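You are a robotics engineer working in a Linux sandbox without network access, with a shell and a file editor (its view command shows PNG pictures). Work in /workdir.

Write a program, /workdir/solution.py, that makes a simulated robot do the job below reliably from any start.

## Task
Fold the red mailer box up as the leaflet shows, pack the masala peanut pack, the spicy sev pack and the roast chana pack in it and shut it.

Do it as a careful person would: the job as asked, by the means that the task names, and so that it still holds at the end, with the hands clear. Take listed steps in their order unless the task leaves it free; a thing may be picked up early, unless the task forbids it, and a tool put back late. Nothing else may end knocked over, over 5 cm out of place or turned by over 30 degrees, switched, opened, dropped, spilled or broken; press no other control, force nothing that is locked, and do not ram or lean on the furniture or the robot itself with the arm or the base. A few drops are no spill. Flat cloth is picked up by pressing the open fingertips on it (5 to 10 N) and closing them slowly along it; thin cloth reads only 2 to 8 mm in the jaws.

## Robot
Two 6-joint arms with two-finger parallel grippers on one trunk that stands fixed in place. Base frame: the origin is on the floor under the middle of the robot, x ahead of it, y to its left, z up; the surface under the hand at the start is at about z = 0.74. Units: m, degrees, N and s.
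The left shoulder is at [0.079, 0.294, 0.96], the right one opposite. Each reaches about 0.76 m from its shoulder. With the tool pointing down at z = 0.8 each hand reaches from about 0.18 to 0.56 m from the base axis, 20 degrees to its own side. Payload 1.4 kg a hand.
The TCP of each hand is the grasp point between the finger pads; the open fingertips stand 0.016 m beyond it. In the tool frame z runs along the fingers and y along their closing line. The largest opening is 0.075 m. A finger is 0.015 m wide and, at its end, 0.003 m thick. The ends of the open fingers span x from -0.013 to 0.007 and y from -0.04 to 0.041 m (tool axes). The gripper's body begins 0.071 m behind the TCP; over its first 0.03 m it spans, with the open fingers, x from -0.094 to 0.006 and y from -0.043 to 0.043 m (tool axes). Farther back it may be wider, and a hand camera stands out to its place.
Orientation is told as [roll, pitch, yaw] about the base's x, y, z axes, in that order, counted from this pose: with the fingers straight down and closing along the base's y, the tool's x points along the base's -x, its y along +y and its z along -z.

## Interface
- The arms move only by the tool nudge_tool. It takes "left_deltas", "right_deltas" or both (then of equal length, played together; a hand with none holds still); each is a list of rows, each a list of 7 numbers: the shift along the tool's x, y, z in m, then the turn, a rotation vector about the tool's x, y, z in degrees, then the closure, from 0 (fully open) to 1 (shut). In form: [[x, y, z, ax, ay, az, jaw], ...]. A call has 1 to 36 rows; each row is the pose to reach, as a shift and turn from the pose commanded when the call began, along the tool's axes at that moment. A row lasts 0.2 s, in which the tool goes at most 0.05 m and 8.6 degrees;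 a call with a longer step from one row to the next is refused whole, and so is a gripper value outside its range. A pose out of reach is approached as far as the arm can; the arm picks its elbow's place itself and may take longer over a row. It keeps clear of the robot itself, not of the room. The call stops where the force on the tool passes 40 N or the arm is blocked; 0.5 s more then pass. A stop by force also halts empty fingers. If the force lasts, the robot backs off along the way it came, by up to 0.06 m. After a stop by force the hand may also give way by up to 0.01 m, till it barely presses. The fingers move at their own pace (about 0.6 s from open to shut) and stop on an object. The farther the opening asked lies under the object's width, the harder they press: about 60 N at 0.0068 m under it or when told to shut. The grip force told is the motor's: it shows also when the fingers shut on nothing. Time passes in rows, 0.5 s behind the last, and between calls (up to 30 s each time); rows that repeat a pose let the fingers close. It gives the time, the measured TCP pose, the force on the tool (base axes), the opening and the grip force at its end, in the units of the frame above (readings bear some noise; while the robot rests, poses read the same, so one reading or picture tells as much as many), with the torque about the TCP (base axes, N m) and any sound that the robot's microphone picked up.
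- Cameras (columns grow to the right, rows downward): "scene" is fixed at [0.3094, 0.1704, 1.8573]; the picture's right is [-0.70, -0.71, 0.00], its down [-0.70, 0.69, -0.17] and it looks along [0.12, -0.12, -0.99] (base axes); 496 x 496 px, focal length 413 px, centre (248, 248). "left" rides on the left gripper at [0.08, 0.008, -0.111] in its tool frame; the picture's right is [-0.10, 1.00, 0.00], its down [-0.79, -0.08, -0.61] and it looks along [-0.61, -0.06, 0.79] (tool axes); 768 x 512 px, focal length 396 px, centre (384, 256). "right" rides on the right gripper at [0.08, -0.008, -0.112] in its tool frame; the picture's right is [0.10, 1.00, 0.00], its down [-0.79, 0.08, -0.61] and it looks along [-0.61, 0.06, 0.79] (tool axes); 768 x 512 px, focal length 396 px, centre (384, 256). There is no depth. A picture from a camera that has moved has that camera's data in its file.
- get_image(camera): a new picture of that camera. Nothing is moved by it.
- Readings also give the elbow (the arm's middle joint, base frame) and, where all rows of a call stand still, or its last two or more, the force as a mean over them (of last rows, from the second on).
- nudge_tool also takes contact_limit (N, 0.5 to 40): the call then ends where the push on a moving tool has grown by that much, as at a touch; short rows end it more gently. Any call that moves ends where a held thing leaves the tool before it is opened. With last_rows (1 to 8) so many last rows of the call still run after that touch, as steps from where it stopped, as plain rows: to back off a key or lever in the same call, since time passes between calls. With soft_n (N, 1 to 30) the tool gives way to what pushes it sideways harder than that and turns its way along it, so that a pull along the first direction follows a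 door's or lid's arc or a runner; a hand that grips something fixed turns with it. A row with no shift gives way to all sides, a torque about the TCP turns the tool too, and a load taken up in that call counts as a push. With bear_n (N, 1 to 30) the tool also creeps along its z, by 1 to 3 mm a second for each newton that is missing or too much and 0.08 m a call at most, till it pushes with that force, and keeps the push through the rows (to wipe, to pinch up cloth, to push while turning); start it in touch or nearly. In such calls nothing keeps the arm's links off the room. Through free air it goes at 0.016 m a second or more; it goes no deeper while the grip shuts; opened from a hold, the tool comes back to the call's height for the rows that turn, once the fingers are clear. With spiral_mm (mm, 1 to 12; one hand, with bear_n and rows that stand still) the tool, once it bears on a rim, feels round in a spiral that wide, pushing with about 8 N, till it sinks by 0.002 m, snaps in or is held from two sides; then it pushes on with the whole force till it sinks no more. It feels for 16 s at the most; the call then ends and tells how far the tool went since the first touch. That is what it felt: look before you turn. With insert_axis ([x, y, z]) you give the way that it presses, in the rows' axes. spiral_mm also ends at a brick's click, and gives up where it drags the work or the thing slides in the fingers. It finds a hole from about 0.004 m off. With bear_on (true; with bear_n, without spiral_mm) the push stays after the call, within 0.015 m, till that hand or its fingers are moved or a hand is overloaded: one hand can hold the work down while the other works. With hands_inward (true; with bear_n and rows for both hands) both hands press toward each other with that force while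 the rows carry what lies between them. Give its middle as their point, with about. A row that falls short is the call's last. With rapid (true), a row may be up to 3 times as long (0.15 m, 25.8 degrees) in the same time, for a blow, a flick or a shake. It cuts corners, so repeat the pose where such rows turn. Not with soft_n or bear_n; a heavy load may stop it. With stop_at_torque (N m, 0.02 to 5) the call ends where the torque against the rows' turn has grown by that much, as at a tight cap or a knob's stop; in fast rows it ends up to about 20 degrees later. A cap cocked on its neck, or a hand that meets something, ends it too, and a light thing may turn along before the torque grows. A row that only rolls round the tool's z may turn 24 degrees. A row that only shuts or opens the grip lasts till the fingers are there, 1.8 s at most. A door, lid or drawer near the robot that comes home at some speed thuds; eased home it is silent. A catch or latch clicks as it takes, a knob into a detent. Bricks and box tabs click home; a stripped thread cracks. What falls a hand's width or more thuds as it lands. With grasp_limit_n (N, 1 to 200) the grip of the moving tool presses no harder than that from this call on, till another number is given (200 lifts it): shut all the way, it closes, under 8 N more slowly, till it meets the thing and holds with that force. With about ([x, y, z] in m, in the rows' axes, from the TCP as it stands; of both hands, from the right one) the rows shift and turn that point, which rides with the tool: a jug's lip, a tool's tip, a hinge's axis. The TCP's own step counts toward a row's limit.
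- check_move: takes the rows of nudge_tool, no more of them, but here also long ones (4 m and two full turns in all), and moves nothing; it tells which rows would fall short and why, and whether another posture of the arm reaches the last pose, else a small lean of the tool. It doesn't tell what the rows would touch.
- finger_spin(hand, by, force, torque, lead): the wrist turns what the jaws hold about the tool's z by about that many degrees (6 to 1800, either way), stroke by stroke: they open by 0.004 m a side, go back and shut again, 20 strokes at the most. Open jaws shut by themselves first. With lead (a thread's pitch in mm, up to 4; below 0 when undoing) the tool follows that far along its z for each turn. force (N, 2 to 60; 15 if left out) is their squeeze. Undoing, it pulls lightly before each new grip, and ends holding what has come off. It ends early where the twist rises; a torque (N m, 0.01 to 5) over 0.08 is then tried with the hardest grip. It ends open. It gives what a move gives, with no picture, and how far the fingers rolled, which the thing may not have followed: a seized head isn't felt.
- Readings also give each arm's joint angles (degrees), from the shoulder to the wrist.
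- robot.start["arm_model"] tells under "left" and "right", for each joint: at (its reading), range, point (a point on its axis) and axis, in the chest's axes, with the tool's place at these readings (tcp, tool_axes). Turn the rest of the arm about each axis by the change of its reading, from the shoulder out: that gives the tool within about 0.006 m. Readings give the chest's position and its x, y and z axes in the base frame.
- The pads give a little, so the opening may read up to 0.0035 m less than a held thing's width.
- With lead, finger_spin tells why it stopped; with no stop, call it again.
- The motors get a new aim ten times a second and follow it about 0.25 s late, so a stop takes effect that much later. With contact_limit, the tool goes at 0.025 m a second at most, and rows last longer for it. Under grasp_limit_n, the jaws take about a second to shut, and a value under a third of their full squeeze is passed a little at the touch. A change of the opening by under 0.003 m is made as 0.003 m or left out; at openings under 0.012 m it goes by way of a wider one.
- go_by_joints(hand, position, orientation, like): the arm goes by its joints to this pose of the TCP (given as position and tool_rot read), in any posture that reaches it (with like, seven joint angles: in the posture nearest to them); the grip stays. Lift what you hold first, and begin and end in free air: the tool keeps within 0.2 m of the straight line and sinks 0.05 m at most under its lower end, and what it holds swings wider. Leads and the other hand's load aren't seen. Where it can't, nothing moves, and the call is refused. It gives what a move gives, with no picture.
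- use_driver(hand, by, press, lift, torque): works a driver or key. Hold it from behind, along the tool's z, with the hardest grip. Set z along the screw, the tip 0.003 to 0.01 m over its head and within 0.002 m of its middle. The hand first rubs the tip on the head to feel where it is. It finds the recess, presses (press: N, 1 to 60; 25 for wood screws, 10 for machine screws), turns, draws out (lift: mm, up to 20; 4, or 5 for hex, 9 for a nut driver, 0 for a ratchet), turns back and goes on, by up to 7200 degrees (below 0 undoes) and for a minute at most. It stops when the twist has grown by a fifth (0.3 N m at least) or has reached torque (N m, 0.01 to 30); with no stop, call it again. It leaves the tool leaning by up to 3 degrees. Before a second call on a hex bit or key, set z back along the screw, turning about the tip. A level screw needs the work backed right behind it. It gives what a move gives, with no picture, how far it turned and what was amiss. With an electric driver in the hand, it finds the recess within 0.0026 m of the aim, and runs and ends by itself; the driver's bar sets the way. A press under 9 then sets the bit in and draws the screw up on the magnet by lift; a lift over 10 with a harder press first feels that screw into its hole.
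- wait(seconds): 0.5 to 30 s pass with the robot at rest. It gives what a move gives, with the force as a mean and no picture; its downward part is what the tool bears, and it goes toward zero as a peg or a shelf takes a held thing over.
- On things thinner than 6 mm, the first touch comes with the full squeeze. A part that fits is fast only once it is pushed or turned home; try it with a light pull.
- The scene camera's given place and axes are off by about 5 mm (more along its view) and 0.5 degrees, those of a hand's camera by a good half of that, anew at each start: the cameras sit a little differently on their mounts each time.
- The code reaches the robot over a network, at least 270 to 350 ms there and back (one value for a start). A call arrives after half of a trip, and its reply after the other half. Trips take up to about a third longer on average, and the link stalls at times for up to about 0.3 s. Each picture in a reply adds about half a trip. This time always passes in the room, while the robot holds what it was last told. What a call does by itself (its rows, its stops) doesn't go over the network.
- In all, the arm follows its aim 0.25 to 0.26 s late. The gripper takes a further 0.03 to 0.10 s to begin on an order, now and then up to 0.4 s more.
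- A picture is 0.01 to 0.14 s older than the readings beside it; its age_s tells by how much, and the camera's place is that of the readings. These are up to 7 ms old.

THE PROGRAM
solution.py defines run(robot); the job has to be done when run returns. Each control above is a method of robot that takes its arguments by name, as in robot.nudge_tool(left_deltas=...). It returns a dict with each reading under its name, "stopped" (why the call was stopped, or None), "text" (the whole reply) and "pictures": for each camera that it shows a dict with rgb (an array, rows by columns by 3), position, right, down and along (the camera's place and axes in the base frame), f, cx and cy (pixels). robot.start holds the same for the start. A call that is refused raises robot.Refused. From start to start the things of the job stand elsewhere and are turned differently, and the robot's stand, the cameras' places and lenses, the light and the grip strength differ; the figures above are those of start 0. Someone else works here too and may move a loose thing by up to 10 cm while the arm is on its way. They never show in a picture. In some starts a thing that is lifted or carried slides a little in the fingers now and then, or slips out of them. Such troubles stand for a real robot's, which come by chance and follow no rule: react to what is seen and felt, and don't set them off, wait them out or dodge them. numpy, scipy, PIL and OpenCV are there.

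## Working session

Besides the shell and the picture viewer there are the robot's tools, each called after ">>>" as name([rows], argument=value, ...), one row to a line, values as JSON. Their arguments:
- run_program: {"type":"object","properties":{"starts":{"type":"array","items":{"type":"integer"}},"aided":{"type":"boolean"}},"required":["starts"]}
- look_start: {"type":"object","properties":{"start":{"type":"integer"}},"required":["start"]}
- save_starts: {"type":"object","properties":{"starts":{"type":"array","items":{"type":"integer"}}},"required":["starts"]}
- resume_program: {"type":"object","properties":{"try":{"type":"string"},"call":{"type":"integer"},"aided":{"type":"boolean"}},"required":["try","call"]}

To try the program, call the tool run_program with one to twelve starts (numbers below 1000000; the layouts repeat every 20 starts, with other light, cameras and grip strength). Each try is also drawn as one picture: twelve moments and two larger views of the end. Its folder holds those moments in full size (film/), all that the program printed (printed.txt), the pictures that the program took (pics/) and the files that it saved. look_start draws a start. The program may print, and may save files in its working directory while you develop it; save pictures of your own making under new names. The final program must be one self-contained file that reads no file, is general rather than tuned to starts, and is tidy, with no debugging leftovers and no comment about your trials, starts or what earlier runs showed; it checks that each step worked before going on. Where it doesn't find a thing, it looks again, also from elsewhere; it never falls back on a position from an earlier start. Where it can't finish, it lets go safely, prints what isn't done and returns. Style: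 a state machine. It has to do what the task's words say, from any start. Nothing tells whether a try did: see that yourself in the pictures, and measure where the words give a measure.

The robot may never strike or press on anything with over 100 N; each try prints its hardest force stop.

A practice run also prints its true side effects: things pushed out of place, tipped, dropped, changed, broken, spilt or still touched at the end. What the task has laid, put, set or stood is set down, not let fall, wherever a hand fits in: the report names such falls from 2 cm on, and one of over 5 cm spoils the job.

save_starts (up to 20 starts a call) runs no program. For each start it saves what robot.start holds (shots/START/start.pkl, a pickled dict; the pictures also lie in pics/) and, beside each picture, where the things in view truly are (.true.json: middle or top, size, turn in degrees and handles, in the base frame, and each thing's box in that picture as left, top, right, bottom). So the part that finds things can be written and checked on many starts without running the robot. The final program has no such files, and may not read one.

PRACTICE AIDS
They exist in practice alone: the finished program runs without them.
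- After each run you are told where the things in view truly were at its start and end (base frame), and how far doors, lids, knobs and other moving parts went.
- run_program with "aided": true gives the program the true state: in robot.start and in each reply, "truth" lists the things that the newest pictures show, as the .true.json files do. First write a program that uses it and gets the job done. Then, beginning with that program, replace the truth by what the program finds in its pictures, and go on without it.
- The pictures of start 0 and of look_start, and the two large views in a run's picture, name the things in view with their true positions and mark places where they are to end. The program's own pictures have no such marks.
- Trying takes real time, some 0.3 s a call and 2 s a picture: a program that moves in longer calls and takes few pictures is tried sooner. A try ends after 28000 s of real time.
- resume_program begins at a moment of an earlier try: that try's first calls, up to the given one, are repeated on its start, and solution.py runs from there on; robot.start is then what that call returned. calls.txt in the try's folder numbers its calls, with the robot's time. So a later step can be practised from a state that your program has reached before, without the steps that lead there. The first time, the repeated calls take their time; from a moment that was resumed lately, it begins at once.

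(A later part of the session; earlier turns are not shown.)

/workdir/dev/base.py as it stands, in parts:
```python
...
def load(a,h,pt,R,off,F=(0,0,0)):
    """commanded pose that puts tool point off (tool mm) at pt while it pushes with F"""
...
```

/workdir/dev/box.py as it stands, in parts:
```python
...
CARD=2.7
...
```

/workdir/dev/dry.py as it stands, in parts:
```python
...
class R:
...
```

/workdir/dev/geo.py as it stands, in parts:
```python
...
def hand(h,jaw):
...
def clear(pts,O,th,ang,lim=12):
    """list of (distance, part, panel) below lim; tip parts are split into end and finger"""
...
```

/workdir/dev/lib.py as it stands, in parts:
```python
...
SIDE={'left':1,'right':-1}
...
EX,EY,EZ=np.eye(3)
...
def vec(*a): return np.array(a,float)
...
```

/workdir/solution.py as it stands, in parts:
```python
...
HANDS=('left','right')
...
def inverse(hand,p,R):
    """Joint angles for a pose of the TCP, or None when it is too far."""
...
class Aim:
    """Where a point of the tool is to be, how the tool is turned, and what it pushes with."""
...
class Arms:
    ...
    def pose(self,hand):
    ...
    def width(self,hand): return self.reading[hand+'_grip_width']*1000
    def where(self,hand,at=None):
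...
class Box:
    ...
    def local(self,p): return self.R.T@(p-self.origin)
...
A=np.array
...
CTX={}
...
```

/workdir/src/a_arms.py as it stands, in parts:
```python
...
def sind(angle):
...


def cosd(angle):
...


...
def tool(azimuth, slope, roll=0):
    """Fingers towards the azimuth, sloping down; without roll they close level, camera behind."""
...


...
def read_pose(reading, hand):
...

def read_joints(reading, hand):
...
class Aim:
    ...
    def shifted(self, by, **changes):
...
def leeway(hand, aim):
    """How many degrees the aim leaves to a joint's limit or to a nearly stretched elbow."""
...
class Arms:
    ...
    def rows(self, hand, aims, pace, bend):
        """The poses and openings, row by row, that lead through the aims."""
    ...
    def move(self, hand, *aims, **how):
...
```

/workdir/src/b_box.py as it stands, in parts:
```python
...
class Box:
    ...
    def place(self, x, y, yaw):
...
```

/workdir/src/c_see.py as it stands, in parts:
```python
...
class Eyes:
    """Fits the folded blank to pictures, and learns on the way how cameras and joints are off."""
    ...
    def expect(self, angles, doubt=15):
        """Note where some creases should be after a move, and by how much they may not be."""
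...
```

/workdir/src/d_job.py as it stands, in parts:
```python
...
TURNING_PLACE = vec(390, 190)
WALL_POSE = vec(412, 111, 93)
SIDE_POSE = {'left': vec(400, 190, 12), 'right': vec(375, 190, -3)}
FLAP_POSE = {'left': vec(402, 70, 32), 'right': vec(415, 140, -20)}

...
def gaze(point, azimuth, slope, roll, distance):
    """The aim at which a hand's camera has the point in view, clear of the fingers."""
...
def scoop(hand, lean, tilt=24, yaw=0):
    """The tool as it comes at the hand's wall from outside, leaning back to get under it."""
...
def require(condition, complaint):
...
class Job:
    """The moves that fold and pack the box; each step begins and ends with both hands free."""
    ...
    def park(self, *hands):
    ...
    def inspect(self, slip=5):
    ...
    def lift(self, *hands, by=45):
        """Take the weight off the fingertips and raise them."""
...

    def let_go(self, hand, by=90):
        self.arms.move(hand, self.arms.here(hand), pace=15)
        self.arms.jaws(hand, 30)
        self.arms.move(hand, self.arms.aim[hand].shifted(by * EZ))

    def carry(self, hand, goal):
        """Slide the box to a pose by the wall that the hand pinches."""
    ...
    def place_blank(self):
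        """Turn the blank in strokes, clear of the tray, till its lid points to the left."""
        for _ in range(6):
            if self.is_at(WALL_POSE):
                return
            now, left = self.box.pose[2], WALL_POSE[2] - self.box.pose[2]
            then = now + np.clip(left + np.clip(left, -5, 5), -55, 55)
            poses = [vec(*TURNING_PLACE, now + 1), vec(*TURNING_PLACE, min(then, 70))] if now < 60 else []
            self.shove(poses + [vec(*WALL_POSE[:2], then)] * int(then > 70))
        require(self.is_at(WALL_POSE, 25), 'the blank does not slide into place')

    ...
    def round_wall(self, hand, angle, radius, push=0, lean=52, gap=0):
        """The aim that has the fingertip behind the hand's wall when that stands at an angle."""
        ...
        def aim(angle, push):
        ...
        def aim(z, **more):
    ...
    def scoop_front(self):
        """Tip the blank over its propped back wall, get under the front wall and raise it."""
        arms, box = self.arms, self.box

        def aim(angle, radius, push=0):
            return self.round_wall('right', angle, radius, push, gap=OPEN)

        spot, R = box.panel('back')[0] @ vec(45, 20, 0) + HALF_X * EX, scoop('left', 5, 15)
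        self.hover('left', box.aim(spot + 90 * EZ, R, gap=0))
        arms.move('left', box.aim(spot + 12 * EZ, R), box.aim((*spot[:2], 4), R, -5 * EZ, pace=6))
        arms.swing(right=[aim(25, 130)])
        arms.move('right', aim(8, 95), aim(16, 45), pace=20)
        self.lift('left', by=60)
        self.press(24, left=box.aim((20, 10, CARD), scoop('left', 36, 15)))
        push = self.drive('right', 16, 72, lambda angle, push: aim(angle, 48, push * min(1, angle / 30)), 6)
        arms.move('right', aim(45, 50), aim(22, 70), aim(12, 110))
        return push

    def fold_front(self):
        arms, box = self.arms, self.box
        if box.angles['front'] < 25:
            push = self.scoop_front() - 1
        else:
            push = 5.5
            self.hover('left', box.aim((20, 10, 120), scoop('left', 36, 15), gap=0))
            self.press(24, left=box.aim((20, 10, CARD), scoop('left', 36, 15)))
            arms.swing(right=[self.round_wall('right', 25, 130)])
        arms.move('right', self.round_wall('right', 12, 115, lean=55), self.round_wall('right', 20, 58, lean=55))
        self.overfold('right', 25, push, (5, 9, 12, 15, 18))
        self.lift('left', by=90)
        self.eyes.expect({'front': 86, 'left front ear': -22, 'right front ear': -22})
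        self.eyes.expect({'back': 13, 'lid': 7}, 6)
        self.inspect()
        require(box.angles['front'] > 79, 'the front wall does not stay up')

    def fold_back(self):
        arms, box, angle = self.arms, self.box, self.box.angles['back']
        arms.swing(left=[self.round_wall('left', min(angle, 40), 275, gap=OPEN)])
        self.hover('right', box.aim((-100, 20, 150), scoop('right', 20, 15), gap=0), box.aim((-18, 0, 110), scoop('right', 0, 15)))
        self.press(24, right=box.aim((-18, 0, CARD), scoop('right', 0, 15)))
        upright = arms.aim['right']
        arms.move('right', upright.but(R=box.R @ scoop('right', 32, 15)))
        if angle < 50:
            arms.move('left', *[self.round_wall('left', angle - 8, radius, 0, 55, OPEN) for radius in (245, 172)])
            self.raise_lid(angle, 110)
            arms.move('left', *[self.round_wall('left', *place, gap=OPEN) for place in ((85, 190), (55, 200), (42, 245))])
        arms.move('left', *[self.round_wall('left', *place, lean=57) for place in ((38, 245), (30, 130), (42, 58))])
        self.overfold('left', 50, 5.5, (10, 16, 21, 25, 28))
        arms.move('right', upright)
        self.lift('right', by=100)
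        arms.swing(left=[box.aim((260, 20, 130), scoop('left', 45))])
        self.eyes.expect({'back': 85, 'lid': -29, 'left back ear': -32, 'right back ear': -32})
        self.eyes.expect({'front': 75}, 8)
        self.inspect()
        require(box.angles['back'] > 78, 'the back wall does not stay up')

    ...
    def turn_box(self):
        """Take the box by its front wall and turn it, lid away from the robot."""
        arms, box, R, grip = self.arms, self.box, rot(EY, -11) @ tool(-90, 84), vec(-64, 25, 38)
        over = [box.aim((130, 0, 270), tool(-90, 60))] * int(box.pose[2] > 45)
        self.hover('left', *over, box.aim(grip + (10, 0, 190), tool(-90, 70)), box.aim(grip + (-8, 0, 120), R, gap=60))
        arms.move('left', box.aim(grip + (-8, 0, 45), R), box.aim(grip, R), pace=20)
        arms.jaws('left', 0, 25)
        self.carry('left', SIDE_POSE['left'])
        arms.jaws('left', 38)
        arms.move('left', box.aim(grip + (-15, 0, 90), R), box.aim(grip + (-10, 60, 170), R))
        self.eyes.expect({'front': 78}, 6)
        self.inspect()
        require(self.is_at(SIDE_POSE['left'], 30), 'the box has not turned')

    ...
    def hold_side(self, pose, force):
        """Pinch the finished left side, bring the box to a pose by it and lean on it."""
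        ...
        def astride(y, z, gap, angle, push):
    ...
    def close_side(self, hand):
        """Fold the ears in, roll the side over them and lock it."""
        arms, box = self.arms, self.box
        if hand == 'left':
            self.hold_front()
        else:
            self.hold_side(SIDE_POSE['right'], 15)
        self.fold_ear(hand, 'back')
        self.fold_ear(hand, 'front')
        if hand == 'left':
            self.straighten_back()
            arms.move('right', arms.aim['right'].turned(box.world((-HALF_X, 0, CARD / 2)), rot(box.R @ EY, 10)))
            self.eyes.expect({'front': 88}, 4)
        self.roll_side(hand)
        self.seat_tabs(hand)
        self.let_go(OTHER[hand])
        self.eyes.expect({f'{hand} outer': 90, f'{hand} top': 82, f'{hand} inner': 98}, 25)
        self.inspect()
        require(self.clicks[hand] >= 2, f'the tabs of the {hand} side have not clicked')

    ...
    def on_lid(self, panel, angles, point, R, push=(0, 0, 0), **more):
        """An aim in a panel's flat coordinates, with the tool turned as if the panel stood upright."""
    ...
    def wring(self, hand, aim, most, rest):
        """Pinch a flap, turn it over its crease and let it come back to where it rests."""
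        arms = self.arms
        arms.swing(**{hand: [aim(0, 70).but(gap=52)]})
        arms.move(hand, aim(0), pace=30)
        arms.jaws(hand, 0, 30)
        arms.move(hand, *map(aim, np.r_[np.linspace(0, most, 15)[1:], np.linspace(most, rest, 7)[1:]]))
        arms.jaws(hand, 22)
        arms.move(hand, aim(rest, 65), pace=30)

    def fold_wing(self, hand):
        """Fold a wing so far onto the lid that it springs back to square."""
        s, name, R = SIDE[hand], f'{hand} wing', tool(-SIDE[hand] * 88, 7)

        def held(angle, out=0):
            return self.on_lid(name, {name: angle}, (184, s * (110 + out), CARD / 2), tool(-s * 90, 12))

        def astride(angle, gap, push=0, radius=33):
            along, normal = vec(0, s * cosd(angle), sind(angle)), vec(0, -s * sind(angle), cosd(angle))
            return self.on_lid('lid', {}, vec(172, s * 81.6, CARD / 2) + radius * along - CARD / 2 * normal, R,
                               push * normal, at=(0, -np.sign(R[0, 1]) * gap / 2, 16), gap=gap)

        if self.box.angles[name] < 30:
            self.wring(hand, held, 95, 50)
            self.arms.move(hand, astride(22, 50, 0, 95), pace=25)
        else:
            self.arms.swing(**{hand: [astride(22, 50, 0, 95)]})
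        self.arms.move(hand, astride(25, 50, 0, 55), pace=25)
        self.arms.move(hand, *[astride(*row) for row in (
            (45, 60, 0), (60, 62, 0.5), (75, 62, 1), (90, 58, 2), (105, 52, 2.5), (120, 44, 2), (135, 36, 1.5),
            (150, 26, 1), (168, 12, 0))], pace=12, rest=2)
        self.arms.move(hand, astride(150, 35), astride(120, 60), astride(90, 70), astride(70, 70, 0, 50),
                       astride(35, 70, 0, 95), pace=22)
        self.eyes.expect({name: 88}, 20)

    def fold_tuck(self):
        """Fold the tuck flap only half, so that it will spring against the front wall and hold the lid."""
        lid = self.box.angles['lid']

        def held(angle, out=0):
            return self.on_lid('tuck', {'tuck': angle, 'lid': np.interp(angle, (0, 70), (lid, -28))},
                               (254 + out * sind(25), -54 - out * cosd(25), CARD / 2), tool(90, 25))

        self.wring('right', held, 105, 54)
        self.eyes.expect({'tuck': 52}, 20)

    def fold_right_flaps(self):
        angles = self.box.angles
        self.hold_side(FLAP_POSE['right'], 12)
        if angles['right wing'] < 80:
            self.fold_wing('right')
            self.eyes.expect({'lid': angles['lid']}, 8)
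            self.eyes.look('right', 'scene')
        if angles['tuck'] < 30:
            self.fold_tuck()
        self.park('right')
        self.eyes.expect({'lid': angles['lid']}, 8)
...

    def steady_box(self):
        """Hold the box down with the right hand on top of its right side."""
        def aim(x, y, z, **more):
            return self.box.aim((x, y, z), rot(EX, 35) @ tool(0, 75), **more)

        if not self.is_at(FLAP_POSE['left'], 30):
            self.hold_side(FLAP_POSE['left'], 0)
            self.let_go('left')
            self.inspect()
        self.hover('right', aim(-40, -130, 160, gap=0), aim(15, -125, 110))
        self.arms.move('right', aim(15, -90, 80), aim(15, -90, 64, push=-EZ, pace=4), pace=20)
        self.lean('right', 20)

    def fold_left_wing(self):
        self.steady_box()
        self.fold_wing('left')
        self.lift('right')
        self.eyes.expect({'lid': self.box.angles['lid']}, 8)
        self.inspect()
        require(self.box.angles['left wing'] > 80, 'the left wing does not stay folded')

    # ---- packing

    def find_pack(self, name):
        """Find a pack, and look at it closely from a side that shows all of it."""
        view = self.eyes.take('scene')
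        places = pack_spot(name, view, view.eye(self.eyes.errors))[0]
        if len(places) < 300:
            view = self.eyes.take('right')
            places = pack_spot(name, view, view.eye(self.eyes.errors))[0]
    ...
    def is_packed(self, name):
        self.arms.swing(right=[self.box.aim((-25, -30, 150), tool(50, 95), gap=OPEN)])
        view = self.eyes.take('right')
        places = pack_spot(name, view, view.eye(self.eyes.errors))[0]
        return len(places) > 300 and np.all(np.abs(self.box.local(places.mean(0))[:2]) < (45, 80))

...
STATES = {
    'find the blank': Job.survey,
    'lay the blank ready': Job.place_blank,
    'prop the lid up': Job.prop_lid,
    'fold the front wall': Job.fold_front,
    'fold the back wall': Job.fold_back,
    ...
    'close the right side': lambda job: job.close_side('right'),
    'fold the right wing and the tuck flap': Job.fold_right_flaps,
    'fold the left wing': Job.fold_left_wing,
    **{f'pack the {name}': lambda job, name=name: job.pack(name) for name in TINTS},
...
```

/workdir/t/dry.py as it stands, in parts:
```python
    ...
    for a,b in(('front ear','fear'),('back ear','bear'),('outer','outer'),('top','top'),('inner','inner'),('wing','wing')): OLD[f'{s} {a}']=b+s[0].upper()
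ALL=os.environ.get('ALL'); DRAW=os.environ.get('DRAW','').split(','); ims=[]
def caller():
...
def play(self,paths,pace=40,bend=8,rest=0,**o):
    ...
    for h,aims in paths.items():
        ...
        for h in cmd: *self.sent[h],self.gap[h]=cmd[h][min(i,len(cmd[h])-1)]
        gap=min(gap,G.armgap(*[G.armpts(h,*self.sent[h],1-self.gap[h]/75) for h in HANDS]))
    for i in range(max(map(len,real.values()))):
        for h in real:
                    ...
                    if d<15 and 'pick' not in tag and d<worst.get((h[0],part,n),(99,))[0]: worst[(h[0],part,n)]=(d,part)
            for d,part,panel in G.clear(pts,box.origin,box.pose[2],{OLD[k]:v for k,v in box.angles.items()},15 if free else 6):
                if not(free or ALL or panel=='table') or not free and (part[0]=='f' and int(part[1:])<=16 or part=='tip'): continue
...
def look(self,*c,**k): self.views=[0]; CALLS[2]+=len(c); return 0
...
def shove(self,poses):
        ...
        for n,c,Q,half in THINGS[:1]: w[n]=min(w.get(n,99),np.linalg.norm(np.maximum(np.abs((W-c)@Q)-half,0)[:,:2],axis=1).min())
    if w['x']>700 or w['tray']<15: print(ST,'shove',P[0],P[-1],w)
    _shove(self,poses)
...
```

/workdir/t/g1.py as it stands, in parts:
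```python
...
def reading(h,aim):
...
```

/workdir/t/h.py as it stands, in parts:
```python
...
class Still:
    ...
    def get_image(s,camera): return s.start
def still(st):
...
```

```bash
cd /workdir && python - <<'E'
s=open('src/d_job.py').read()
s=s.replace("self.box.aim((-25, -30, 150), tool(50, 95), gap=OPEN)","gaze(self.box.origin, 50, 78, 0, 290)")
s=s.replace("""        self.eyes.expect({f'{hand} outer': 90, f'{hand} top': 82, f'{hand} inner': 98}, 25)
""","""        self.eyes.expect({f'{hand} outer': 90, f'{hand} top': 82, f'{hand} inner': 98}, 25)
        self.eyes.expect({'front': 90, 'back': 90, f'{hand} front ear': 90, f'{hand} back ear': 90}, 3)
""")
s=s.replace("""        self.arms.move(hand, self.arms.aim[hand].shifted(by * EZ))
""","""        clear = self.arms.aim[hand].shifted(70 * EZ)
        self.arms.move(hand, clear, clear.shifted(self.box.R @ vec(-20, SIDE[hand] * 45, 35)))
""").replace("def let_go(self, hand, by=90):","def let_go(self, hand):")
open('src/d_job.py','w').write(s)
s=open('t/dry.py').read()
s=s.replace("ALL=os.environ.get('ALL');","ALL=os.environ.get('ALL'); FAST=os.environ.get('FAST');")
s=s.replace("        gap=min(gap,G.armgap","        if not FAST or 'shove' in tag: gap=min(gap,G.armgap").replace("in G.clear(pts,box.origin","in [] if FAST else G.clear(pts,box.origin")
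s=s.replace("    for i in range(max(map(len,real.values()))):","    for i in range(max(map(len,real.values())))[::-1][::2 if FAST else 1][::-1]:")
s=s.replace("if w['x']>700 or w['tray']<15: print(ST,'shove',P[0],P[-1],w)","if w['x']>722 or w['tray']<15: print(ST,'shove',P[0],P[-1],np.round(list(w.values())))")
open('t/dry.py','w').write(s)
E
(FAST=1 python t/dry.py 0,1,2,3,4,5,6,7,8,9 > /tmp/d1.txt &  FAST=1 python t/dry.py 10,11,12,13,14,15,16,17,18,19 > /tmp/d2.txt; wait); cat /tmp/d1.txt /tmp/d2.txt | sed -E 's/array//; s/ +/ /g' | grep -v "CHEST14\|turn_box:32" | cut -c1-150 | head -90
```

```text
0 fold_wing:484/fold_right_flaps:510 r.cam-pack:10
0 fold_wing:487/fold_right_flaps:510 r.cam-pack:11 r.cam-tray:15
0 wring:468/fold_wing:483/fold_left_wing:537 CHEST4
0 fold_wing:484/fold_left_wing:537 CHEST12
1 shove [403. 151. -13.] [390. 190. 42.] [696. 10.]
1 scoop_front:269/fold_front:279 r.tip-tray:13
1 scoop_front:273/fold_front:279 r.tip-pack:13 r.tip-tray:14
1 fold_front:285 r.body-pack:0 r.body-tray:8 r.tip-pack:8 r.tip-tray:12
1 fold_ear:374/close_side:440 r.cam-tray:13
1 fold_wing:484/fold_right_flaps:510 r.cam-pack:6
1 fold_wing:487/fold_right_flaps:510 r.cam-pack:0 r.cam-tray:12
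1 fold_wing:488/fold_right_flaps:510 r.cam-pack:1 r.cam-tray:10
1 fold_wing:491/fold_right_flaps:510 r.cam-pack:9 r.cam-tray:14
2 shove [372. 150. 28.] [412. 111. 83.] [671. 13.]
2 scoop_front:273/fold_front:279 r.tip-pack:14 r.tip-tray:15
2 fold_front:285 r.body-pack:1 r.body-tray:8 r.tip-pack:11 r.tip-tray:13
2 fold_wing:487/fold_right_flaps:510 r.cam-pack:3 r.cam-tray:12
2 fold_wing:488/fold_right_flaps:510 r.cam-tray:10 r.cam-pack:10
2 fold_wing:491/fold_right_flaps:510 r.cam-pack:11 r.cam-tray:15
3 hover:87/fold_back:296 MARGIN(2, 'r', ([ 49., 69., 22., 80., 102., 54.]))
3 pick:575/pack:608 MARGIN(2, 'r', ([ 12., 58., 41., 86., 65., -110.]))
4 hover:87/fold_back:296 MARGIN(4, 'r', ([ 49., 68., 24., 78., 101., 49.]))
5 fold_front:285 r.body-tray:10
5 fold_wing:487/fold_right_flaps:510 r.cam-pack:5 r.cam-tray:12
5 fold_wing:488/fold_right_flaps:510 r.cam-tray:13
5 fold_wing:491/fold_right_flaps:510 r.cam-pack:11
6 shove [410. 152. -13.] [390. 190. 42.] [703. 6.]
6 scoop_front:269/fold_front:279 r.tip-tray:11
6 scoop_front:273/fold_front:279 r.tip-pack:9 r.tip-tray:13
6 fold_front:285 r.body-pack:0 r.body-tray:6 r.tip-pack:6 r.tip-tray:11
6 fold_wing:488/fold_right_flaps:510 r.cam-pack:0 r.cam-tray:10
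6 fold_wing:491/fold_right_flaps:510 r.cam-pack:8 r.cam-tray:14
7 fold_front:285 r.body-pack:8 r.body-tray:8
7 fold_ear:374/close_side:439 r.cam-tray:15
7 fold_ear:374/close_side:440 r.cam-tray:13 r.cam-pack:15
7 fold_wing:484/fold_right_flaps:510 r.cam-pack:8
7 fold_wing:487/fold_right_flaps:510 r.cam-pack:7 r.cam-tray:12
7 fold_wing:488/fold_right_flaps:510 r.cam-pack:10 r.cam-tray:10
7 fold_wing:491/fold_right_flaps:510 r.cam-pack:10
8 fold_front:285 r.body-tray:8 r.body-pack:11
8 fold_wing:488/fold_right_flaps:510 r.cam-tray:12
9 scoop_front:273/fold_front:279 r.tip-pack:11 r.tip-tray:13
9 fold_front:285 r.body-pack:0 r.tip-pack:8 r.body-tray:8 r.tip-tray:11
9 fold_wing:487/fold_right_flaps:510 r.cam-pack:4 r.cam-tray:12
9 fold_wing:488/fold_right_flaps:510 r.cam-pack:6 r.cam-tray:10
9 fold_wing:491/fold_right_flaps:510 r.cam-pack:10 r.cam-tray:14
calls, rows, pictures [248, 1706, 77]
10 fold_front:285 r.body-tray:8 r.body-pack:13
10 fold_wing:484/fold_right_flaps:510 r.cam-pack:9
10 fold_wing:487/fold_right_flaps:510 r.cam-pack:9 r.cam-tray:12
10 fold_wing:488/fold_right_flaps:510 r.cam-tray:13
10 fold_wing:491/fold_right_flaps:510 r.cam-pack:13
10 wring:468/fold_wing:483/fold_left_wing:537 CHEST4
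10 fold_wing:484/fold_left_wing:537 CHEST12
11 scoop_front:269/fold_front:279 r.tip-tray:10
11 scoop_front:273/fold_front:279 r.tip-pack:11 r.tip-tray:12
11 fold_front:285 r.body-pack:0 r.body-tray:6 r.tip-pack:7 r.tip-tray:10
11 fold_ear:374/close_side:440 r.cam-tray:13
11 fold_wing:484/fold_right_flaps:510 r.cam-pack:6
11 fold_wing:487/fold_right_flaps:510 r.cam-pack:0 r.cam-tray:12
11 fold_wing:488/fold_right_flaps:510 r.cam-pack:0 r.cam-tray:10
11 fold_wing:491/fold_right_flaps:510 r.cam-pack:5 r.cam-tray:13
12 scoop_front:269/fold_front:279 r.tip-tray:9 r.tip-pack:12
12 scoop_front:273/fold_front:279 r.tip-pack:7 r.tip-tray:10
12 fold_front:285 r.body-pack:0 r.tip-pack:4 r.body-tray:6 r.tip-tray:9
12 fold_ear:374/close_side:439 r.cam-tray:12
12 fold_ear:375/close_side:439 r.cam-tray:13
12 fold_ear:374/close_side:440 r.cam-pack:7 r.cam-tray:13
12 roll_side:410/close_side:445 r.body-pack:14
12 fold_wing:484/fold_right_flaps:510 r.cam-pack:11
12 fold_wing:487/fold_right_flaps:510 r.cam-pack:5 r.cam-tray:12
12 fold_wing:491/fold_right_flaps:510 r.cam-pack:4 r.cam-tray:13
13 park:76/survey:122 MARGIN(3, 'l', ([34., 8., 88., 85., 88., 29.]))
13 shove [375. 120. 4.] [390. 190. 59.] [684. 8.]
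13 fold_front:285 r.body-tray:8 r.body-pack:12
13 fold_wing:487/fold_right_flaps:510 r.cam-pack:4 r.cam-tray:12
13 fold_wing:491/fold_right_flaps:510 r.cam-pack:12
14 fold_front:285 r.body-tray:8 r.body-pack:10
14 fold_wing:488/fold_right_flaps:510 r.cam-tray:12
14 fold_wing:491/fold_right_flaps:510 r.cam-pack:11
15 scoop_front:269/fold_front:279 r.tip-tray:13
15 scoop_front:273/fold_front:279 r.tip-pack:11 r.tip-tray:13
15 fold_front:285 r.body-pack:0 r.tip-pack:7 r.body-tray:8 r.tip-tray:12
15 fold_ear:374/close_side:440 r.cam-tray:15
15 fold_wing:487/fold_right_flaps:510 r.cam-pack:7 r.cam-tray:12
15 fold_wing:488/fold_right_flaps:510 r.cam-pack:1 r.cam-tray:10
15 fold_wing:491/fold_right_flaps:510 r.cam-pack:11 r.cam-tray:14
16 shove [371. 198. -27.] [390. 190. 28.] [684. 11.]
16 scoop_front:269/fold_front:279 r.tip-tray:7 r.tip-pack:8
16 fold_front:285 r.body-pack:0 r.tip-pack:4 r.body-tray:6 r.tip-tray:8
```

```bash
cd /workdir && python - <<'E'
s=open('src/d_job.py').read()
s=s.replace("""        arms.move('right', aim(45, 50), aim(22, 70), aim(12, 110))
""","""        arms.move('right', aim(45, 50), aim(24, 70), aim(24, 95))
""")
s=s.replace("self.round_wall('right', 12, 115, lean=55), self.round_wall('right', 20, 58, lean=55))","self.round_wall('right', 24, 95, lean=48), self.round_wall('right', 22, 58, lean=50))")
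s=s.replace("arms.move('right', aim(8, 95), aim(16, 45), pace=20)","arms.move('right', aim(11, 82), aim(16, 45), pace=20)")
s=s.replace("WALL_POSE = vec(412, 111, 93)","WALL_POSE = vec(410, 114, 93)")
s=s.replace("box.aim((-100, 20, 150), scoop('right', 20, 15), gap=0), box.aim((-18, 0, 110), scoop('right', 0, 15)))","box.aim((-100, 20, 150), scoop('right', 20, 15), gap=0), box.aim((-18, 0, 95), scoop('right', 4, 15)))")
s=s.replace("box.aim(grip + (10, 0, 190), tool(-90, 70))","box.aim(grip + (10, 0, 190), tool(-90, 66))")
s=s.replace("tool(-SIDE[hand] * 88, 7)","tool(-SIDE[hand] * 88, 13)").replace("tool(-s * 90, 12))","tool(-s * 90, 18))").replace("radius=33):","radius=39):").replace("vec(172, s * 81.6, CARD / 2)","vec(184, s * 81.6, CARD / 2)")
s=s.replace("arms.move(hand, aim(rest, 65), pace=30)","arms.move(hand, aim(rest, 52), pace=30)")
s=s.replace("astride(22, 50, 0, 95)","astride(20, 50, 0, 85)").replace("astride(35, 70, 0, 95)","astride(35, 70, 0, 88)")
i=s.index("    def fold_tuck(self):"); j=s.index("    def steady_box(self):")
s=s[:i]+'''    def fold_tuck(self):
        """Fold the tuck flap only half, so that it will spring against the front wall and hold the lid."""
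        lid = self.box.angles['lid']

        def held(angle, out=0):
            return self.on_lid('tuck', {'tuck': angle, 'lid': np.interp(angle, (0, 70), (lid, -28))},
                               (254 + out * sind(25), 54 + out * cosd(25), CARD / 2), tool(-90, 25))

        self.wring('left', held, 105, 54)
        self.eyes.expect({'tuck': 52}, 20)

    def fold_right_wing(self):
        self.hold_side(FLAP_POSE['right'], 12)
        self.fold_wing('right')
        self.park('right')
        self.carry('left', FLAP_POSE['left'])
        self.let_go('left')
        self.inspect()
        require(self.box.angles['right wing'] > 80, 'the right wing does not stay folded')

'''+s[j:]
i=s.index("    def fold_left_wing(self):"); j=s.index("    # ---- packing")
s=s[:i]+'''    def fold_left_flaps(self):
        angles = self.box.angles
        self.steady_box()
        if angles['left wing'] < 80:
            self.fold_wing('left')
            self.park('left')
            self.eyes.look('left', 'scene')
            require(angles['left wing'] > 80, 'the left wing does not stay folded')
        self.fold_tuck()
        self.lift('right')
        self.inspect()
        require(angles['tuck'] > 30, 'the tuck flap does not stay folded')

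'''+s[j:]
s=s.replace("        self.eyes.expect({name: 88}, 20)\n","        self.eyes.expect({name: 88}, 20)\n        self.eyes.expect({'lid': self.box.angles['lid']}, 8)\n")
s=s.replace("        self.eyes.expect({'tuck': 52}, 20)\n","        self.eyes.expect({'tuck': 52}, 20)\n        self.eyes.expect({'lid': lid}, 8)\n")
s=s.replace("""    'fold the right wing and the tuck flap': Job.fold_right_flaps,
    'fold the left wing': Job.fold_left_wing,""","""    'fold the right wing': Job.fold_right_wing,
    'fold the left wing and the tuck flap': Job.fold_left_flaps,""")
open('src/d_job.py','w').write(s)
E
cat > t/dryall.sh <<'E'
#!/bin/bash
cd /workdir; (FAST=1 python t/dry.py 0,1,2,3,4,5,6,7,8,9 $@ > /tmp/d1.txt &  FAST=1 python t/dry.py 10,11,12,13,14,15,16,17,18,19 $@ > /tmp/d2.txt; wait)
cat /tmp/d1.txt /tmp/d2.txt | python -c "
import sys,re,collections
B=collections.defaultdict(list)
for l in sys.stdin:
    p=l.split(); m=re.findall(r'(\S+-(?:pack|tray)):(\d+)',l)
    for k,v in m: B[p[1],k].append((int(v),int(p[0])))
    for k in('MARGIN','GAP','CHEST'):
        for v in re.findall(k+r'\(?(-?\d+)',l): B[p[1],k].append((int(v),int(p[0])))
    if 'TROUBLE' in l or p[1]=='shove': print(l.strip())
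for k,v in B.items():
    if min(v)[0]<(28 if k[1]=='GAP' else 3 if k[1]=='MARGIN' else 10): print(*k,sorted(v)[:3])
"
E
chmod +x t/dryall.sh; python t/dry.py 0 | sed -E 's/array//; s/ +/ /g' | cut -c1-170; t/dryall.sh
```

```text
0 hover:87/turn_box:320 MARGIN(3, 'l', ([ 39., 50., 49., 85., 102., 47.]))
0 wring:466/fold_tuck:504/fold_left_flaps:538 MARGIN(-8, 'l', ([ 20., 28., 164., -96., 76., -80.])) CHEST12
calls, rows, pictures [249, 1707, 77]
1 shove [403. 151. -13.] [390. 190.  42.] [696.  10.]
2 shove [372. 150.  28.] [410. 114.  83.] [671.  13.]
6 shove [410. 152. -13.] [390. 190.  42.] [703.   6.]
13 shove [375. 120.   4.] [390. 190.  59.] [684.   8.]
16 shove [371. 198. -27.] [390. 190.  28.] [684.  11.]
18 shove [363. 115.  19.] [410. 114.  74.] [680.   3.]
19 shove [428. 128.   0.] [390. 190.  55.] [717.   0.]
wring:466/fold_tuck:504/fold_left_flaps:538 MARGIN [(-8, 0), (-8, 10)]
pick:575/pack:608 MARGIN [(2, 3)]
fold_ear:374/close_side:440 r.cam-pack [(7, 12), (12, 16), (15, 7)]
```

```bash
cd /workdir && sed -i 's/vec(\*TURNING_PLACE, min(then, 70))\] if now < 60 else \[\]/vec(*TURNING_PLACE, min(then, 80))] if now < 70 else []/; s/\* int(then > 70))/* int(then > 80))/' src/d_job.py && cat > t/g2.py <<'E'
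exec(open('/workdir/t/h.py').read())
j=Job(still(0)[0]); j.box.angles.update(back=90,lid=-29)
for pose in((402,70,32),(415,70,25),(420,80,20)):
    j.box.place(*pose)
    for sl in(0,10,18,25):
        held=lambda angle,out=0:j.on_lid('tuck',{'tuck':angle,'lid':-28},(254+out*sind(sl),54+out*cosd(sl),CARD/2),tool(-90,sl))
        print(pose,sl,[round(leeway('left',held(a,o))) for a,o in((0,70),(0,0),(30,0),(54,52),(60,0),(85,0),(105,0))],[round((held(a).tcp+held(a).R@vec(-44,0,-190))[0]) for a in(54,105)])
E
python t/g2.py; ls runs/075_start0 runs/075_start0/pics | head -40; head -5 runs/075_start0/calls.txt | cut -c1-200
```

```text
(402, 70, 32) 0 [7, 11, 8, 0, 2, -8, -16] [330, 300]
(402, 70, 32) 10 [11, 20, 29, 20, 23, 7, -14] [323, 277]
(402, 70, 32) 18 [15, 21, 34, 23, 25, 14, -11] [320, 262]
(402, 70, 32) 25 [20, 24, 39, 27, 27, 15, -8] [320, 251]
(415, 70, 25) 0 [6, 17, 14, 7, 8, -1, -7] [376, 343]
(415, 70, 25) 10 [8, 15, 22, 20, 30, 14, -5] [366, 317]
(415, 70, 25) 18 [14, 18, 28, 30, 34, 22, -4] [361, 299]
(415, 70, 25) 25 [20, 22, 34, 37, 36, 22, -2] [359, 286]
(420, 80, 20) 0 [1, 11, 12, 5, 11, 4, -3] [404, 371]
(420, 80, 20) 10 [7, 11, 17, 14, 23, 20, 0] [394, 342]
(420, 80, 20) 18 [14, 15, 23, 24, 32, 28, 1] [387, 322]
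(420, 80, 20) 25 [5, 20, 30, 32, 40, 26, 2] [383, 308]
runs/075_start0:
calls.txt
end_left.pkl
entered_left.pkl
entry_left.pkl
film
film.png
flaps_scene.pkl
free_left.pkl
free_right.pkl
half_left.pkl
home_left.pkl
inmas_right.pkl
inroa_right.pkl
inspi_right.pkl
log.txt
pics
poseL_left.pkl
poseR_scene.pkl
pressed_scene.pkl
printed.txt
seatedR_right.pkl
shut_left.pkl
solution.py
spread_right.pkl
tuck_right.pkl
tuckmax_scene.pkl
wingL50_left.pkl
wingL90_left.pkl
wingL_left.pkl
wingLmax_left.pkl
wingR50_right.pkl
wingR90_right.pkl
wingR_right.pkl
wingRmax_right.pkl

runs/075_start0/pics:
240_right.json
240_right.png
251_right.json
1 4.4 s nudge_tool
2 7.0 s nudge_tool
3 9.0 s nudge_tool
4 11.8 s nudge_tool
5 13.8 s nudge_tool
```

```bash
cd /workdir && sed -i "s/'left': vec(402, 70, 32)/'left': vec(412, 70, 28)/" src/d_job.py && cat > t/hook.py <<'E'


# ================================================================= development hooks (not in the final file)
import inspect as _inspect, pickle as _pickle, time as _time, traceback as _tb
np.set_printoptions(precision=1,suppress=True,linewidth=250)
_LOG=open('log.txt','w'); CTX={'n':0,'truth':{},'lags':[],'looks':[]}
def log(*a): print(*a,file=_LOG); _LOG.flush()
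TN={'front wall':'front','back wall':'back','lid':'lid','tuck flap':'tuck'}
for _s in HANDS:
    for _a,_b in(('front ear','front ear'),('back ear','back ear'),('outer wall','outer'),('wall top','top'),('inner wall','inner'),('lid wing','wing')): TN[f'{_s} {_a}']=f'{_s} {_b}'
SHORT={n:(n.split()[0][0].upper()+''.join(w[0] for w in n.split()[1:]) if ' ' in n else n) for n in CREASES}
def _tag():
    f=_inspect.currentframe().f_back.f_back; out=[]
    while f:
        if f.f_code.co_qualname.startswith('Job.') and '<' not in f.f_code.co_qualname: out.append(f'{f.f_code.co_name}:{f.f_lineno-JOB0}')
        f=f.f_back
    return '/'.join(out[:2])
class Counted:
    def __init__(s,robot): s._r=robot
    def __getattr__(s,k):
        v=getattr(s._r,k)
        if k in('start','Refused'): return v
        def call(**a):
            CTX['n']+=1; r=v(**a)
            if k=='get_image':
                CTX['truth'].update({t['name']:t for t in r.get('truth') or []})
            else:
                CTX['truth']={}
                ex={k:v for k,v in r.items() if not any(k==h+'_'+x for h in HANDS for x in ('position','tool_rot','wrist_force','wrist_torque','grip_width','grip_force','joint angles','elbow')) and k not in('text','time','truth','pictures','chest position','chest axes') and 'allow a turn' not in k and 'mean force' not in k and v}
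                if ex: log('  !',CTX['n'],_tag(),str(ex)[:260])
            return r
        return call
def true_box():
    T=CTX['truth']; ang={TN[n[15:]]:t['now'] for n,t in T.items() if 'now' in t}; b=T.get('red mailer box'); box=CTX['job'].box
    return ang,(vec(b['centre'][0]*1000,b['centre'][1]*1000,box.pose[2]+(b['yaw']+90-box.pose[2]+90)%180-90,b['tilt']) if b else None)
def peek(cam='scene',tag=''):
    if not CFG.get('aided',1): return
    CTX['job'].eyes.robot.get_image(camera=cam); ang,b=true_box()
    log('  SEE',f"#{CTX['n']}",tag,b,' '.join(f'{SHORT[k]}{v:.0f}' for k,v in ang.items() if abs(v)>.6))
_play,_look,_take,_fit,_jaws=Arms.play,Eyes.look,Eyes.take,Eyes.fit,Arms.jaws
def play(self,paths,**o):
    tag=_tag(); before={h:read_joints(self.reading,h) for h in HANDS}; sent=dict(self.sent); rows={h:self.rows(h,a,o.get('pace',40),o.get('bend',8)) for h,a in paths.items()}
    try: return _play(self,paths,**o)
    finally:
        box=CTX['job'].box; free=_inspect.currentframe().f_back.f_code.co_name=='swing'
        for h in paths:
            w=self.where(h); e=box.R.T@(w-self.aim[h].point); q,qc=read_joints(self.reading,h),inverse(h,*self.sent[h])
            CTX['lags'].append(dict(hand=h,tag=tag,free=free,q=q,before=before[h],path=np.array([inverse(h,*sent[h])]+[inverse(h,p,R) for p,R,_ in rows[h]]),push=self.aim[h].push,F=self.reading[h+'_wrist_force'],qi=inverse(h,*read_pose(self.reading,h))))
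            log(f"{'s' if free else 'm'} #{CTX['n']} {tag} {h[0]} at{box.local(w).round().astype(int)} e{e.round().astype(int)} w{self.width(h):.0f}")
        for k,cam in CFG.get('peek',{}).items():
            if not free and tag.startswith(k): peek(cam if cam!='hand' else list(paths)[0],tag)
def jaws(self,hand,*a):
    r=_jaws(self,hand,*a); log(f"j #{CTX['n']} {_tag()} {hand[0]} {a} w{self.width(hand):.1f}"); return r
def take(self,camera):
    v=_take(self,camera); v.n=CTX['n']; return v
def fit(self,views,prior,spread):
    r=_fit(self,views,prior,spread); CTX['match']=CTX.get('match','')+f' {r[0]:.2f}'
    CTX['looks'].append(dict(views=[(v.n,v.camera,{k:x for k,x in v.reading.items() if k not in('pictures','arm_model','truth','text')}) for v in views],prior=prior,spread=spread,cov=self.covariance,state=r[1],match=r[0],truth=true_box(),tag=_tag())); return r
def look(self,*c,**k):
    CTX['match']=''; unsure=[n for n,d in self.doubt.items() if d>3.01]
    try: return _look(self,*c,**k)
    finally:
        ang,b=true_box(); A=self.box.angles
        s=' '.join(f'{SHORT[n]}{A[n]:.0f}'+(f'({ang[n]:.0f})' if n in ang and abs(ang[n]-A[n])>2 else '')+(f'~{self.doubt[n]:.0f}' if self.doubt[n]>3.5 else '') for n in CREASES if n in unsure or n in ang and abs(ang[n]-A[n])>5)
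        log(f"L #{CTX['n']} {_tag()} {''.join(x[0] for x in c)}{CTX['match']} {self.box.pose.round().astype(int)}",'' if b is None else f'd{self.box.pose-b[:3]}'+(f' tilt{b[3]}' if b[3] else ''),s)
Arms.play,Eyes.look,Eyes.take,Eyes.fit,Arms.jaws=play,look,take,fit,jaws
def _dump(job):
    plain=lambda o:{k:v for k,v in vars(o).items() if k not in('robot','arms','box','eyes','views')}
    a=plain(job.arms); a['aim']={h:vars(x) for h,x in a['aim'].items()}; a['reading']={k:v for k,v in a['reading'].items() if k not in('pictures','arm_model')}
    return dict(n=CTX['n'],arms=a,box=plain(job.box),eyes=plain(job.eyes),job=plain(job))
_init,_run=Job.__init__,run
def init(self,robot):
    _init(self,robot); CTX['job']=self
    if CFG.get('resume'):
        d=_pickle.load(open('/workdir/runs/%s/state%d.pkl'%CFG['resume'],'rb')); CTX['n']=d['n']
        for o,k in((self.arms,'arms'),(self.box,'box'),(self.eyes,'eyes'),(self,'job')): vars(o).update(d[k])
        self.arms.aim={h:Aim(**x) for h,x in self.arms.aim.items()}
Job.__init__=init
def _wrap(k,name,step):
    def go(job):
        log(f"== {k} {name} #{CTX['n']} t{job.arms.reading['time']:.0f} real{_time.time()-T0:.0f}")
        if k not in CTX.setdefault('dumped',set()): _pickle.dump(_dump(job),open(f'state{k}.pkl','wb')); CTX['dumped'].add(k)
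        if k>CFG.get('last',99): raise StopIteration
        try: step(job)
        except Trouble as t: log('  TROUBLE',t); raise
    return go
T0=_time.time()
for _k,(_n,_f) in enumerate(list(STATES.items())):
    STATES[_n]=_wrap(_k,_n,_f)
    if CFG.get('resume') and _k<CFG['resume'][1]: del STATES[_n]
TRIES=CFG.get('tries',TRIES)
def run(robot):
    try: _run(Counted(robot)); log('END')
    except StopIteration: log('STOP')
    except Exception: log(_tb.format_exc()); raise
    finally:
        j=CTX['job']; log(f"t{j.arms.reading['time']:.0f} real{_time.time()-T0:.0f} calls{CTX['n']} off",j.arms.offset['left'],j.arms.offset['right'])
        _pickle.dump({k:CTX[k] for k in('lags','looks')},open('data.pkl','wb'))
E
cat > t/mk.sh <<'E'
#!/bin/bash
# mk.sh "dict(last=3, resume=('076_start0',4), peek={'flick':'hand'})" [extra.py] -> solution.py with hooks;  mk.sh final -> without
cd /workdir; cat src/*.py > solution.py
if [ "$1" != final ]; then
  printf "\n\nCFG=%s\nJOB0=%d\n" "${1:-{\}}" $(cat src/[abc]*.py | wc -l) >> solution.py
  [ -n "$2" ] && cat "$2" >> solution.py
  cat t/hook.py >> solution.py
fi
python -c "compile(open('solution.py').read(),'s','exec')"
E
chmod +x t/mk.sh; python t/dry.py 0 | sed -E 's/array//; s/ +/ /g' | cut -c1-170; t/mk.sh "dict(last=4,tries=1)"
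```

```text
0 hover:87/turn_box:320 MARGIN(3, 'l', ([ 39., 50., 49., 85., 102., 47.]))
0 wring:466/fold_tuck:504/fold_left_flaps:538 MARGIN(-4, 'l', ([ 16., 28., 160., -92., 69., -80.]))
calls, rows, pictures [249, 1720, 77]
```

>>> run_program(starts=[0], aided=true)

```text
start 0: the program ran to its end; ended at 127 s after 66 calls; force stops 0; side effects: none; picture: runs/076_start0/film.png
truly, at the start (base frame, m): red mailer box middle [0.424, 0.196, 0.741], turned -102.0 degrees; masala peanut pack middle [0.352, -0.226, 0.757], turned -77.0 degrees; red mailer box inside top [0.427, 0.195, 0.743], turned -102.0 degrees; spicy sev pack middle [0.426, -0.205, 0.757], turned -74.0 degrees; roast chana pack middle [0.499, -0.184, 0.757], turned -71.0 degrees; red mailer box front wall middle [0.337, 0.214, 0.741], turned to 0.0 degrees (shut 90.0, open 0.0); red mailer box right front ear middle [0.314, 0.101, 0.741], turned to -0.0 degrees (shut 90.0, open 0.0); red mailer box right outer wall middle [0.398, 0.072, 0.741], turned to -0.0 degrees (shut 90.0, open 0.0); red mailer box left front ear middle [0.361, 0.326, 0.741], turned to -0.0 degrees (shut 90.0, open 0.0); red mailer box right wall top middle [0.391, 0.037, 0.741], turned to 0.0 degrees (shut 90.0, open 0.0); red mailer box back wall middle [0.511, 0.178, 0.741], turned to -0.0 degrees (shut 90.0, open 0.0); red mailer box left outer wall middle [0.449, 0.319, 0.741], turned to -0.0 degrees (shut 90.0, open 0.0); red mailer box right back ear middle [0.486, 0.065, 0.741], turned to 0.0 degrees (shut 90.0, open 0.0); red mailer box right inner wall middle [0.384, 0.003, 0.741], turned to 0.0 degrees (shut 90.0, open 0.0); red mailer box left wall top middle [0.456, 0.354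, 0.741], turned to 0.0 degrees (shut 90.0, open 0.0); red mailer box left back ear middle [0.533, 0.291, 0.741], turned to 0.0 degrees (shut 90.0, open 0.0)
truly, at the end (base frame, m): red mailer box middle [0.407, 0.109, 0.751], turned -4.0 degrees; masala peanut pack middle [0.352, -0.226, 0.757], turned -77.0 degrees; red mailer box inside top [0.407, 0.113, 0.752], turned -4.0 degrees; spicy sev pack middle [0.426, -0.205, 0.757], turned -74.0 degrees; roast chana pack middle [0.499, -0.184, 0.757], turned -71.0 degrees; red mailer box tuck flap middle [0.426, 0.366, 0.762], turned to 1.4 degrees (shut 90.0, open 0.0); pack tray middle [0.426, -0.205, 0.747], turned -74.0 degrees; red mailer box lid middle [0.42, 0.284, 0.749], turned to 8.4 degrees (shut 90.0, open 0.0); red mailer box left lid wing middle [0.314, 0.292, 0.749], turned to 0.1 degrees (shut 90.0, open 0.0); red mailer box right lid wing middle [0.526, 0.276, 0.75], turned to 0.4 degrees (shut 90.0, open 0.0); red mailer box front wall middle [0.401, 0.022, 0.765], turned to 0.0 degrees (shut 90.0, open 0.0); red mailer box left front ear middle [0.286, 0.031, 0.765], turned to 0.2 degrees (shut 90.0, open 0.0); red mailer box back wall middle [0.413, 0.197, 0.742], turned to 9.1 degrees (shut 90.0, open 0.0); red mailer box left back ear middle [0.299, 0.204, 0.742], turned to 0.1 degrees (shut 90.0, open 0.0); red mailer box right front ear middle [0.515, 0.015, 0.765], turned to 0.1 degrees (shut 90.0, open 0.0); red mailer box right back ear middle [0.528, 0.188, 0.742], turned to 0.3 degrees (shut 90.0, open 0.0)
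truly, parts that move: red mailer box front wall turns from 90 (shut) to 0 (open) degrees: 0 at the start, 0 to 0.1 on the way, 0 at the end; red mailer box right front ear turns from 90 (shut) to 0 (open) degrees: -0 at the start, -0 to 0.1 on the way, 0.1 at the end; red mailer box right outer wall turns from 90 (shut) to 0 (open) degrees: -0 at the start, -0 to -0 on the way, -0 at the end; red mailer box left front ear turns from 90 (shut) to 0 (open) degrees: -0 at the start, -0 to 0.2 on the way, 0.2 at the end; red mailer box right wall top turns from 90 (shut) to 0 (open) degrees: 0 at the start, 0 to 0.1 on the way, 0.1 at the end; red mailer box back wall turns from 90 (shut) to 0 (open) degrees: -0 at the start, -0 to 30.3 on the way, 9.1 at the end; red mailer box left outer wall turns from 90 (shut) to 0 (open) degrees: -0 at the start, -0 to -0 on the way, -0 at the end; red mailer box right back ear turns from 90 (shut) to 0 (open) degrees: 0 at the start, 0 to 0.3 on the way, 0.3 at the end
Could not prop the lid up: the lid does not stay off the table
Not done: prop the lid up, fold the front wall, fold the back wall, turn the box, close the left side, close the right side, fold the right wing, fold the left wing and the tuck flap, pack the masala peanut pack, pack the spicy sev pack, pack the roast chana pack, shut the lid
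```

```bash
cd /workdir && cat > t/lg.sh <<'E'
#!/bin/bash
# lg.sh [run prefix]: print a run's log
cd /workdir; R=$(ls -d runs/${1}* | tail -1); echo $R; rm -f last; ln -s $R last
sed -E -e 's/ +/ /g' -e 's/\[ /[/g' -e "s/'//g" $R/log.txt | cut -c1-260
E
chmod +x t/lg.sh; t/lg.sh
```

```text
runs/076_start0
== 0 find the blank #0 t0 real0
s #3 park:76/survey:122 l at[389 440 204] e[-1 0 -1] w75
s #3 park:76/survey:122 r at[330 -216 204] e[0 -1 -1] w75
s #5 survey:129 l at[-1 3 0] e[-1 3 0] w75
L #6 survey:130 l 0.96 [421 197 -12] d[-3. 0.8 0. ] 
s #7 survey:129 l at[-1 0 0] e[-1 0 0] w75
L #8 survey:130 l 0.96 [421 194 -12] d[-2.5 -1.7 -0.2] 
s #9 survey:129 l at[0 1 -1] e[0 1 -1] w75
L #10 survey:130 l 0.99 [422 197 -12] d[-2.5 1.4 -0.1] 
s #11 survey:129 l at[-1 -1 -2] e[-1 -1 -2] w75
L #12 survey:130 l 0.96 [419 196 -12] d[-5.4 0.4 0.3] 
s #13 park:76/survey:134 l at[-77 232 205] e[0 0 0] w75
s #14 survey:129 r at[1 -3 -1] e[1 -3 -1] w75
L #15 survey:130 r 0.97 [424 198 -11] d[-0.4 2.2 0.7] 
s #16 survey:129 r at[-1 0 -3] e[-1 0 -3] w75
L #17 survey:130 r 0.94 [424 197 -11] d[-0.4 0.7 0.8] 
s #18 survey:129 r at[0 1 2] e[0 1 2] w75
L #19 survey:130 r 0.97 [425 198 -11] d[1.1 2. 0.9] 
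s #20 survey:129 r at[2 0 2] e[2 0 2] w75
L #21 survey:130 r 0.97 [427 199 -11] d[2.8 2.8 0.9] 
s #22 park:76/survey:134 r at[-14 -423 205] e[1 2 0] w75
L #25 survey:135 slr 0.98 [425 198 -11] d[1.4 2.4 0.8] 
== 1 lay the blank ready #25 t45 real35
s #26 press:93/shove:144 l at[28 100 49] e[-1 0 1] w0
s #26 press:93/shove:144 r at[-31 -102 49] e[-1 -1 1] w0
m #27 press:94/shove:144 l at[30 101 3] e[1 0 4] w0
m #27 press:94/shove:144 r at[-31 -100 8] e[-1 0 9] w0
m #28 press:96/shove:144 l at[29 101 1] e[-1 0 -2] w0
m #28 press:96/shove:144 r at[-32 -101 6] e[-1 -1 -2] w0
m #29 shove:145/place_blank:160 l at[-110 61 2] e[-12 -6 0] w0
m #29 shove:145/place_blank:160 r at[31 -98 6] e[0 -1 -1] w0
m #30 lift:100/shove:148 l at[-113 61 46] e[-3 1 -2] w0
m #30 lift:100/shove:148 r at[30 -98 46] e[-1 0 -5] w0
L #32 shove:150/place_blank:160 sl 0.95 [385 196 31] d[0.6 2.6 0.3] 
s #33 press:93/shove:144 l at[89 55 48] e[0 0 0] w0
s #33 press:93/shove:144 r at[-91 -55 44] e[-1 0 -3] w0
m #34 press:94/shove:144 l at[90 54 3] e[0 0 4] w0
m #34 press:94/shove:144 r at[-91 -54 7] e[-1 1 9] w0
m #35 press:96/shove:144 l at[90 54 2] e[-1 0 -1] w0
m #35 press:96/shove:144 r at[-92 -54 6] e[-1 0 -1] w0
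m #36 shove:145/place_blank:160 l at[-8 23 2] e[5 1 0] w0
m #36 shove:145/place_blank:160 r at[-35 -203 4] e[-6 -16 -3] w0
m #37 lift:100/shove:148 l at[-7 24 45] e[1 1 -2] w0
m #37 lift:100/shove:148 r at[-36 -204 45] e[-1 -1 -4] w0
L #39 shove:150/place_blank:160 sl 0.92 [400 124 68] d[0.7 3. 0.2] 
s #40 press:93/shove:144 l at[105 13 49] e[0 1 2] w0
s #40 press:93/shove:144 r at[-106 -13 45] e[-2 0 -3] w0
m #41 press:94/shove:144 l at[104 13 3] e[0 0 4] w0
m #41 press:94/shove:144 r at[-104 -12 6] e[0 0 7] w0
m #42 press:96/shove:144 l at[104 14 2] e[0 1 -1] w0
m #42 press:96/shove:144 r at[-105 -12 5] e[-1 0 -1] w0
m #43 shove:145/place_blank:160 l at[70 42 3] e[-8 -8 0] w0
m #43 shove:145/place_blank:160 r at[-94 -67 4] e[-4 9 -2] w0
m #44 lift:100/shove:148 l at[70 43 46] e[0 1 -2] w0
m #44 lift:100/shove:148 r at[-94 -65 45] e[0 2 -4] w0
L #46 shove:150/place_blank:160 sl 0.89 [406 115 88] d[0.4 2.8 0.5] 
== 2 prop the lid up #46 t86 real87
s #47 press:93/prop_lid:240 r at[-32 19 44] e[-2 -1 -3] w0
m #48 press:94/prop_lid:240 r at[-30 18 6] e[0 -2 7] w0
m #49 press:96/prop_lid:240 r at[-38 21 -2] e[-8 3 -8] w0
s #50 feel_table:206/flick:217 l at[303 21 44] e[0 1 -1] w75
m #51 feel_table:207/flick:217 l at[303 21 1] e[0 1 5] w75
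m #52 flick:218/prop_lid:243 l at[287 20 1] e[-2 0 0] w75
m #53 flick:225/prop_lid:243 l at[258 20 102] e[3 0 -3] w75
m #54 flick:227/prop_lid:243 l at[329 22 73] e[-1 2 1] w75
L #56 prop_lid:246 ls 0.95 [407 117 88] d[-0.5 3. 0.6] lid4 tuck-1
s #57 feel_table:206/prop_lid:248 l at[309 21 46] e[0 1 1] w75
m #58 feel_table:207/prop_lid:248 l at[310 20 2] e[1 0 6] w75
m #59 prop_lid:249 l at[260 7 3] e[29 -13 1] w75
m #60 raise_lid:232/prop_lid:250 l at[179 16 141] e[6 -4 -3] w75
m #61 prop_lid:251 l at[284 22 153] e[0 2 -2] w75
m #62 lift:100/prop_lid:253 r at[-45 24 38] e[-1 2 -5] w0
s #63 park:76/inspect:79 l at[322 30 204] e[0 0 -1] w75
s #63 park:76/inspect:79 r at[-335 60 205] e[0 -2 0] w75
L #66 inspect:80/prop_lid:255 slr 0.67 [406 112 86] d[-0.8 2.6 0.2] tilt9.0 back1(9) lid8
 TROUBLE the lid does not stay off the table
END
t126 real130 calls66 off [-0.6 0.3 -0.3 1. -0.4 2.3] [0.6 -0. -0.2 -0.9 0.3 -3.5]
```

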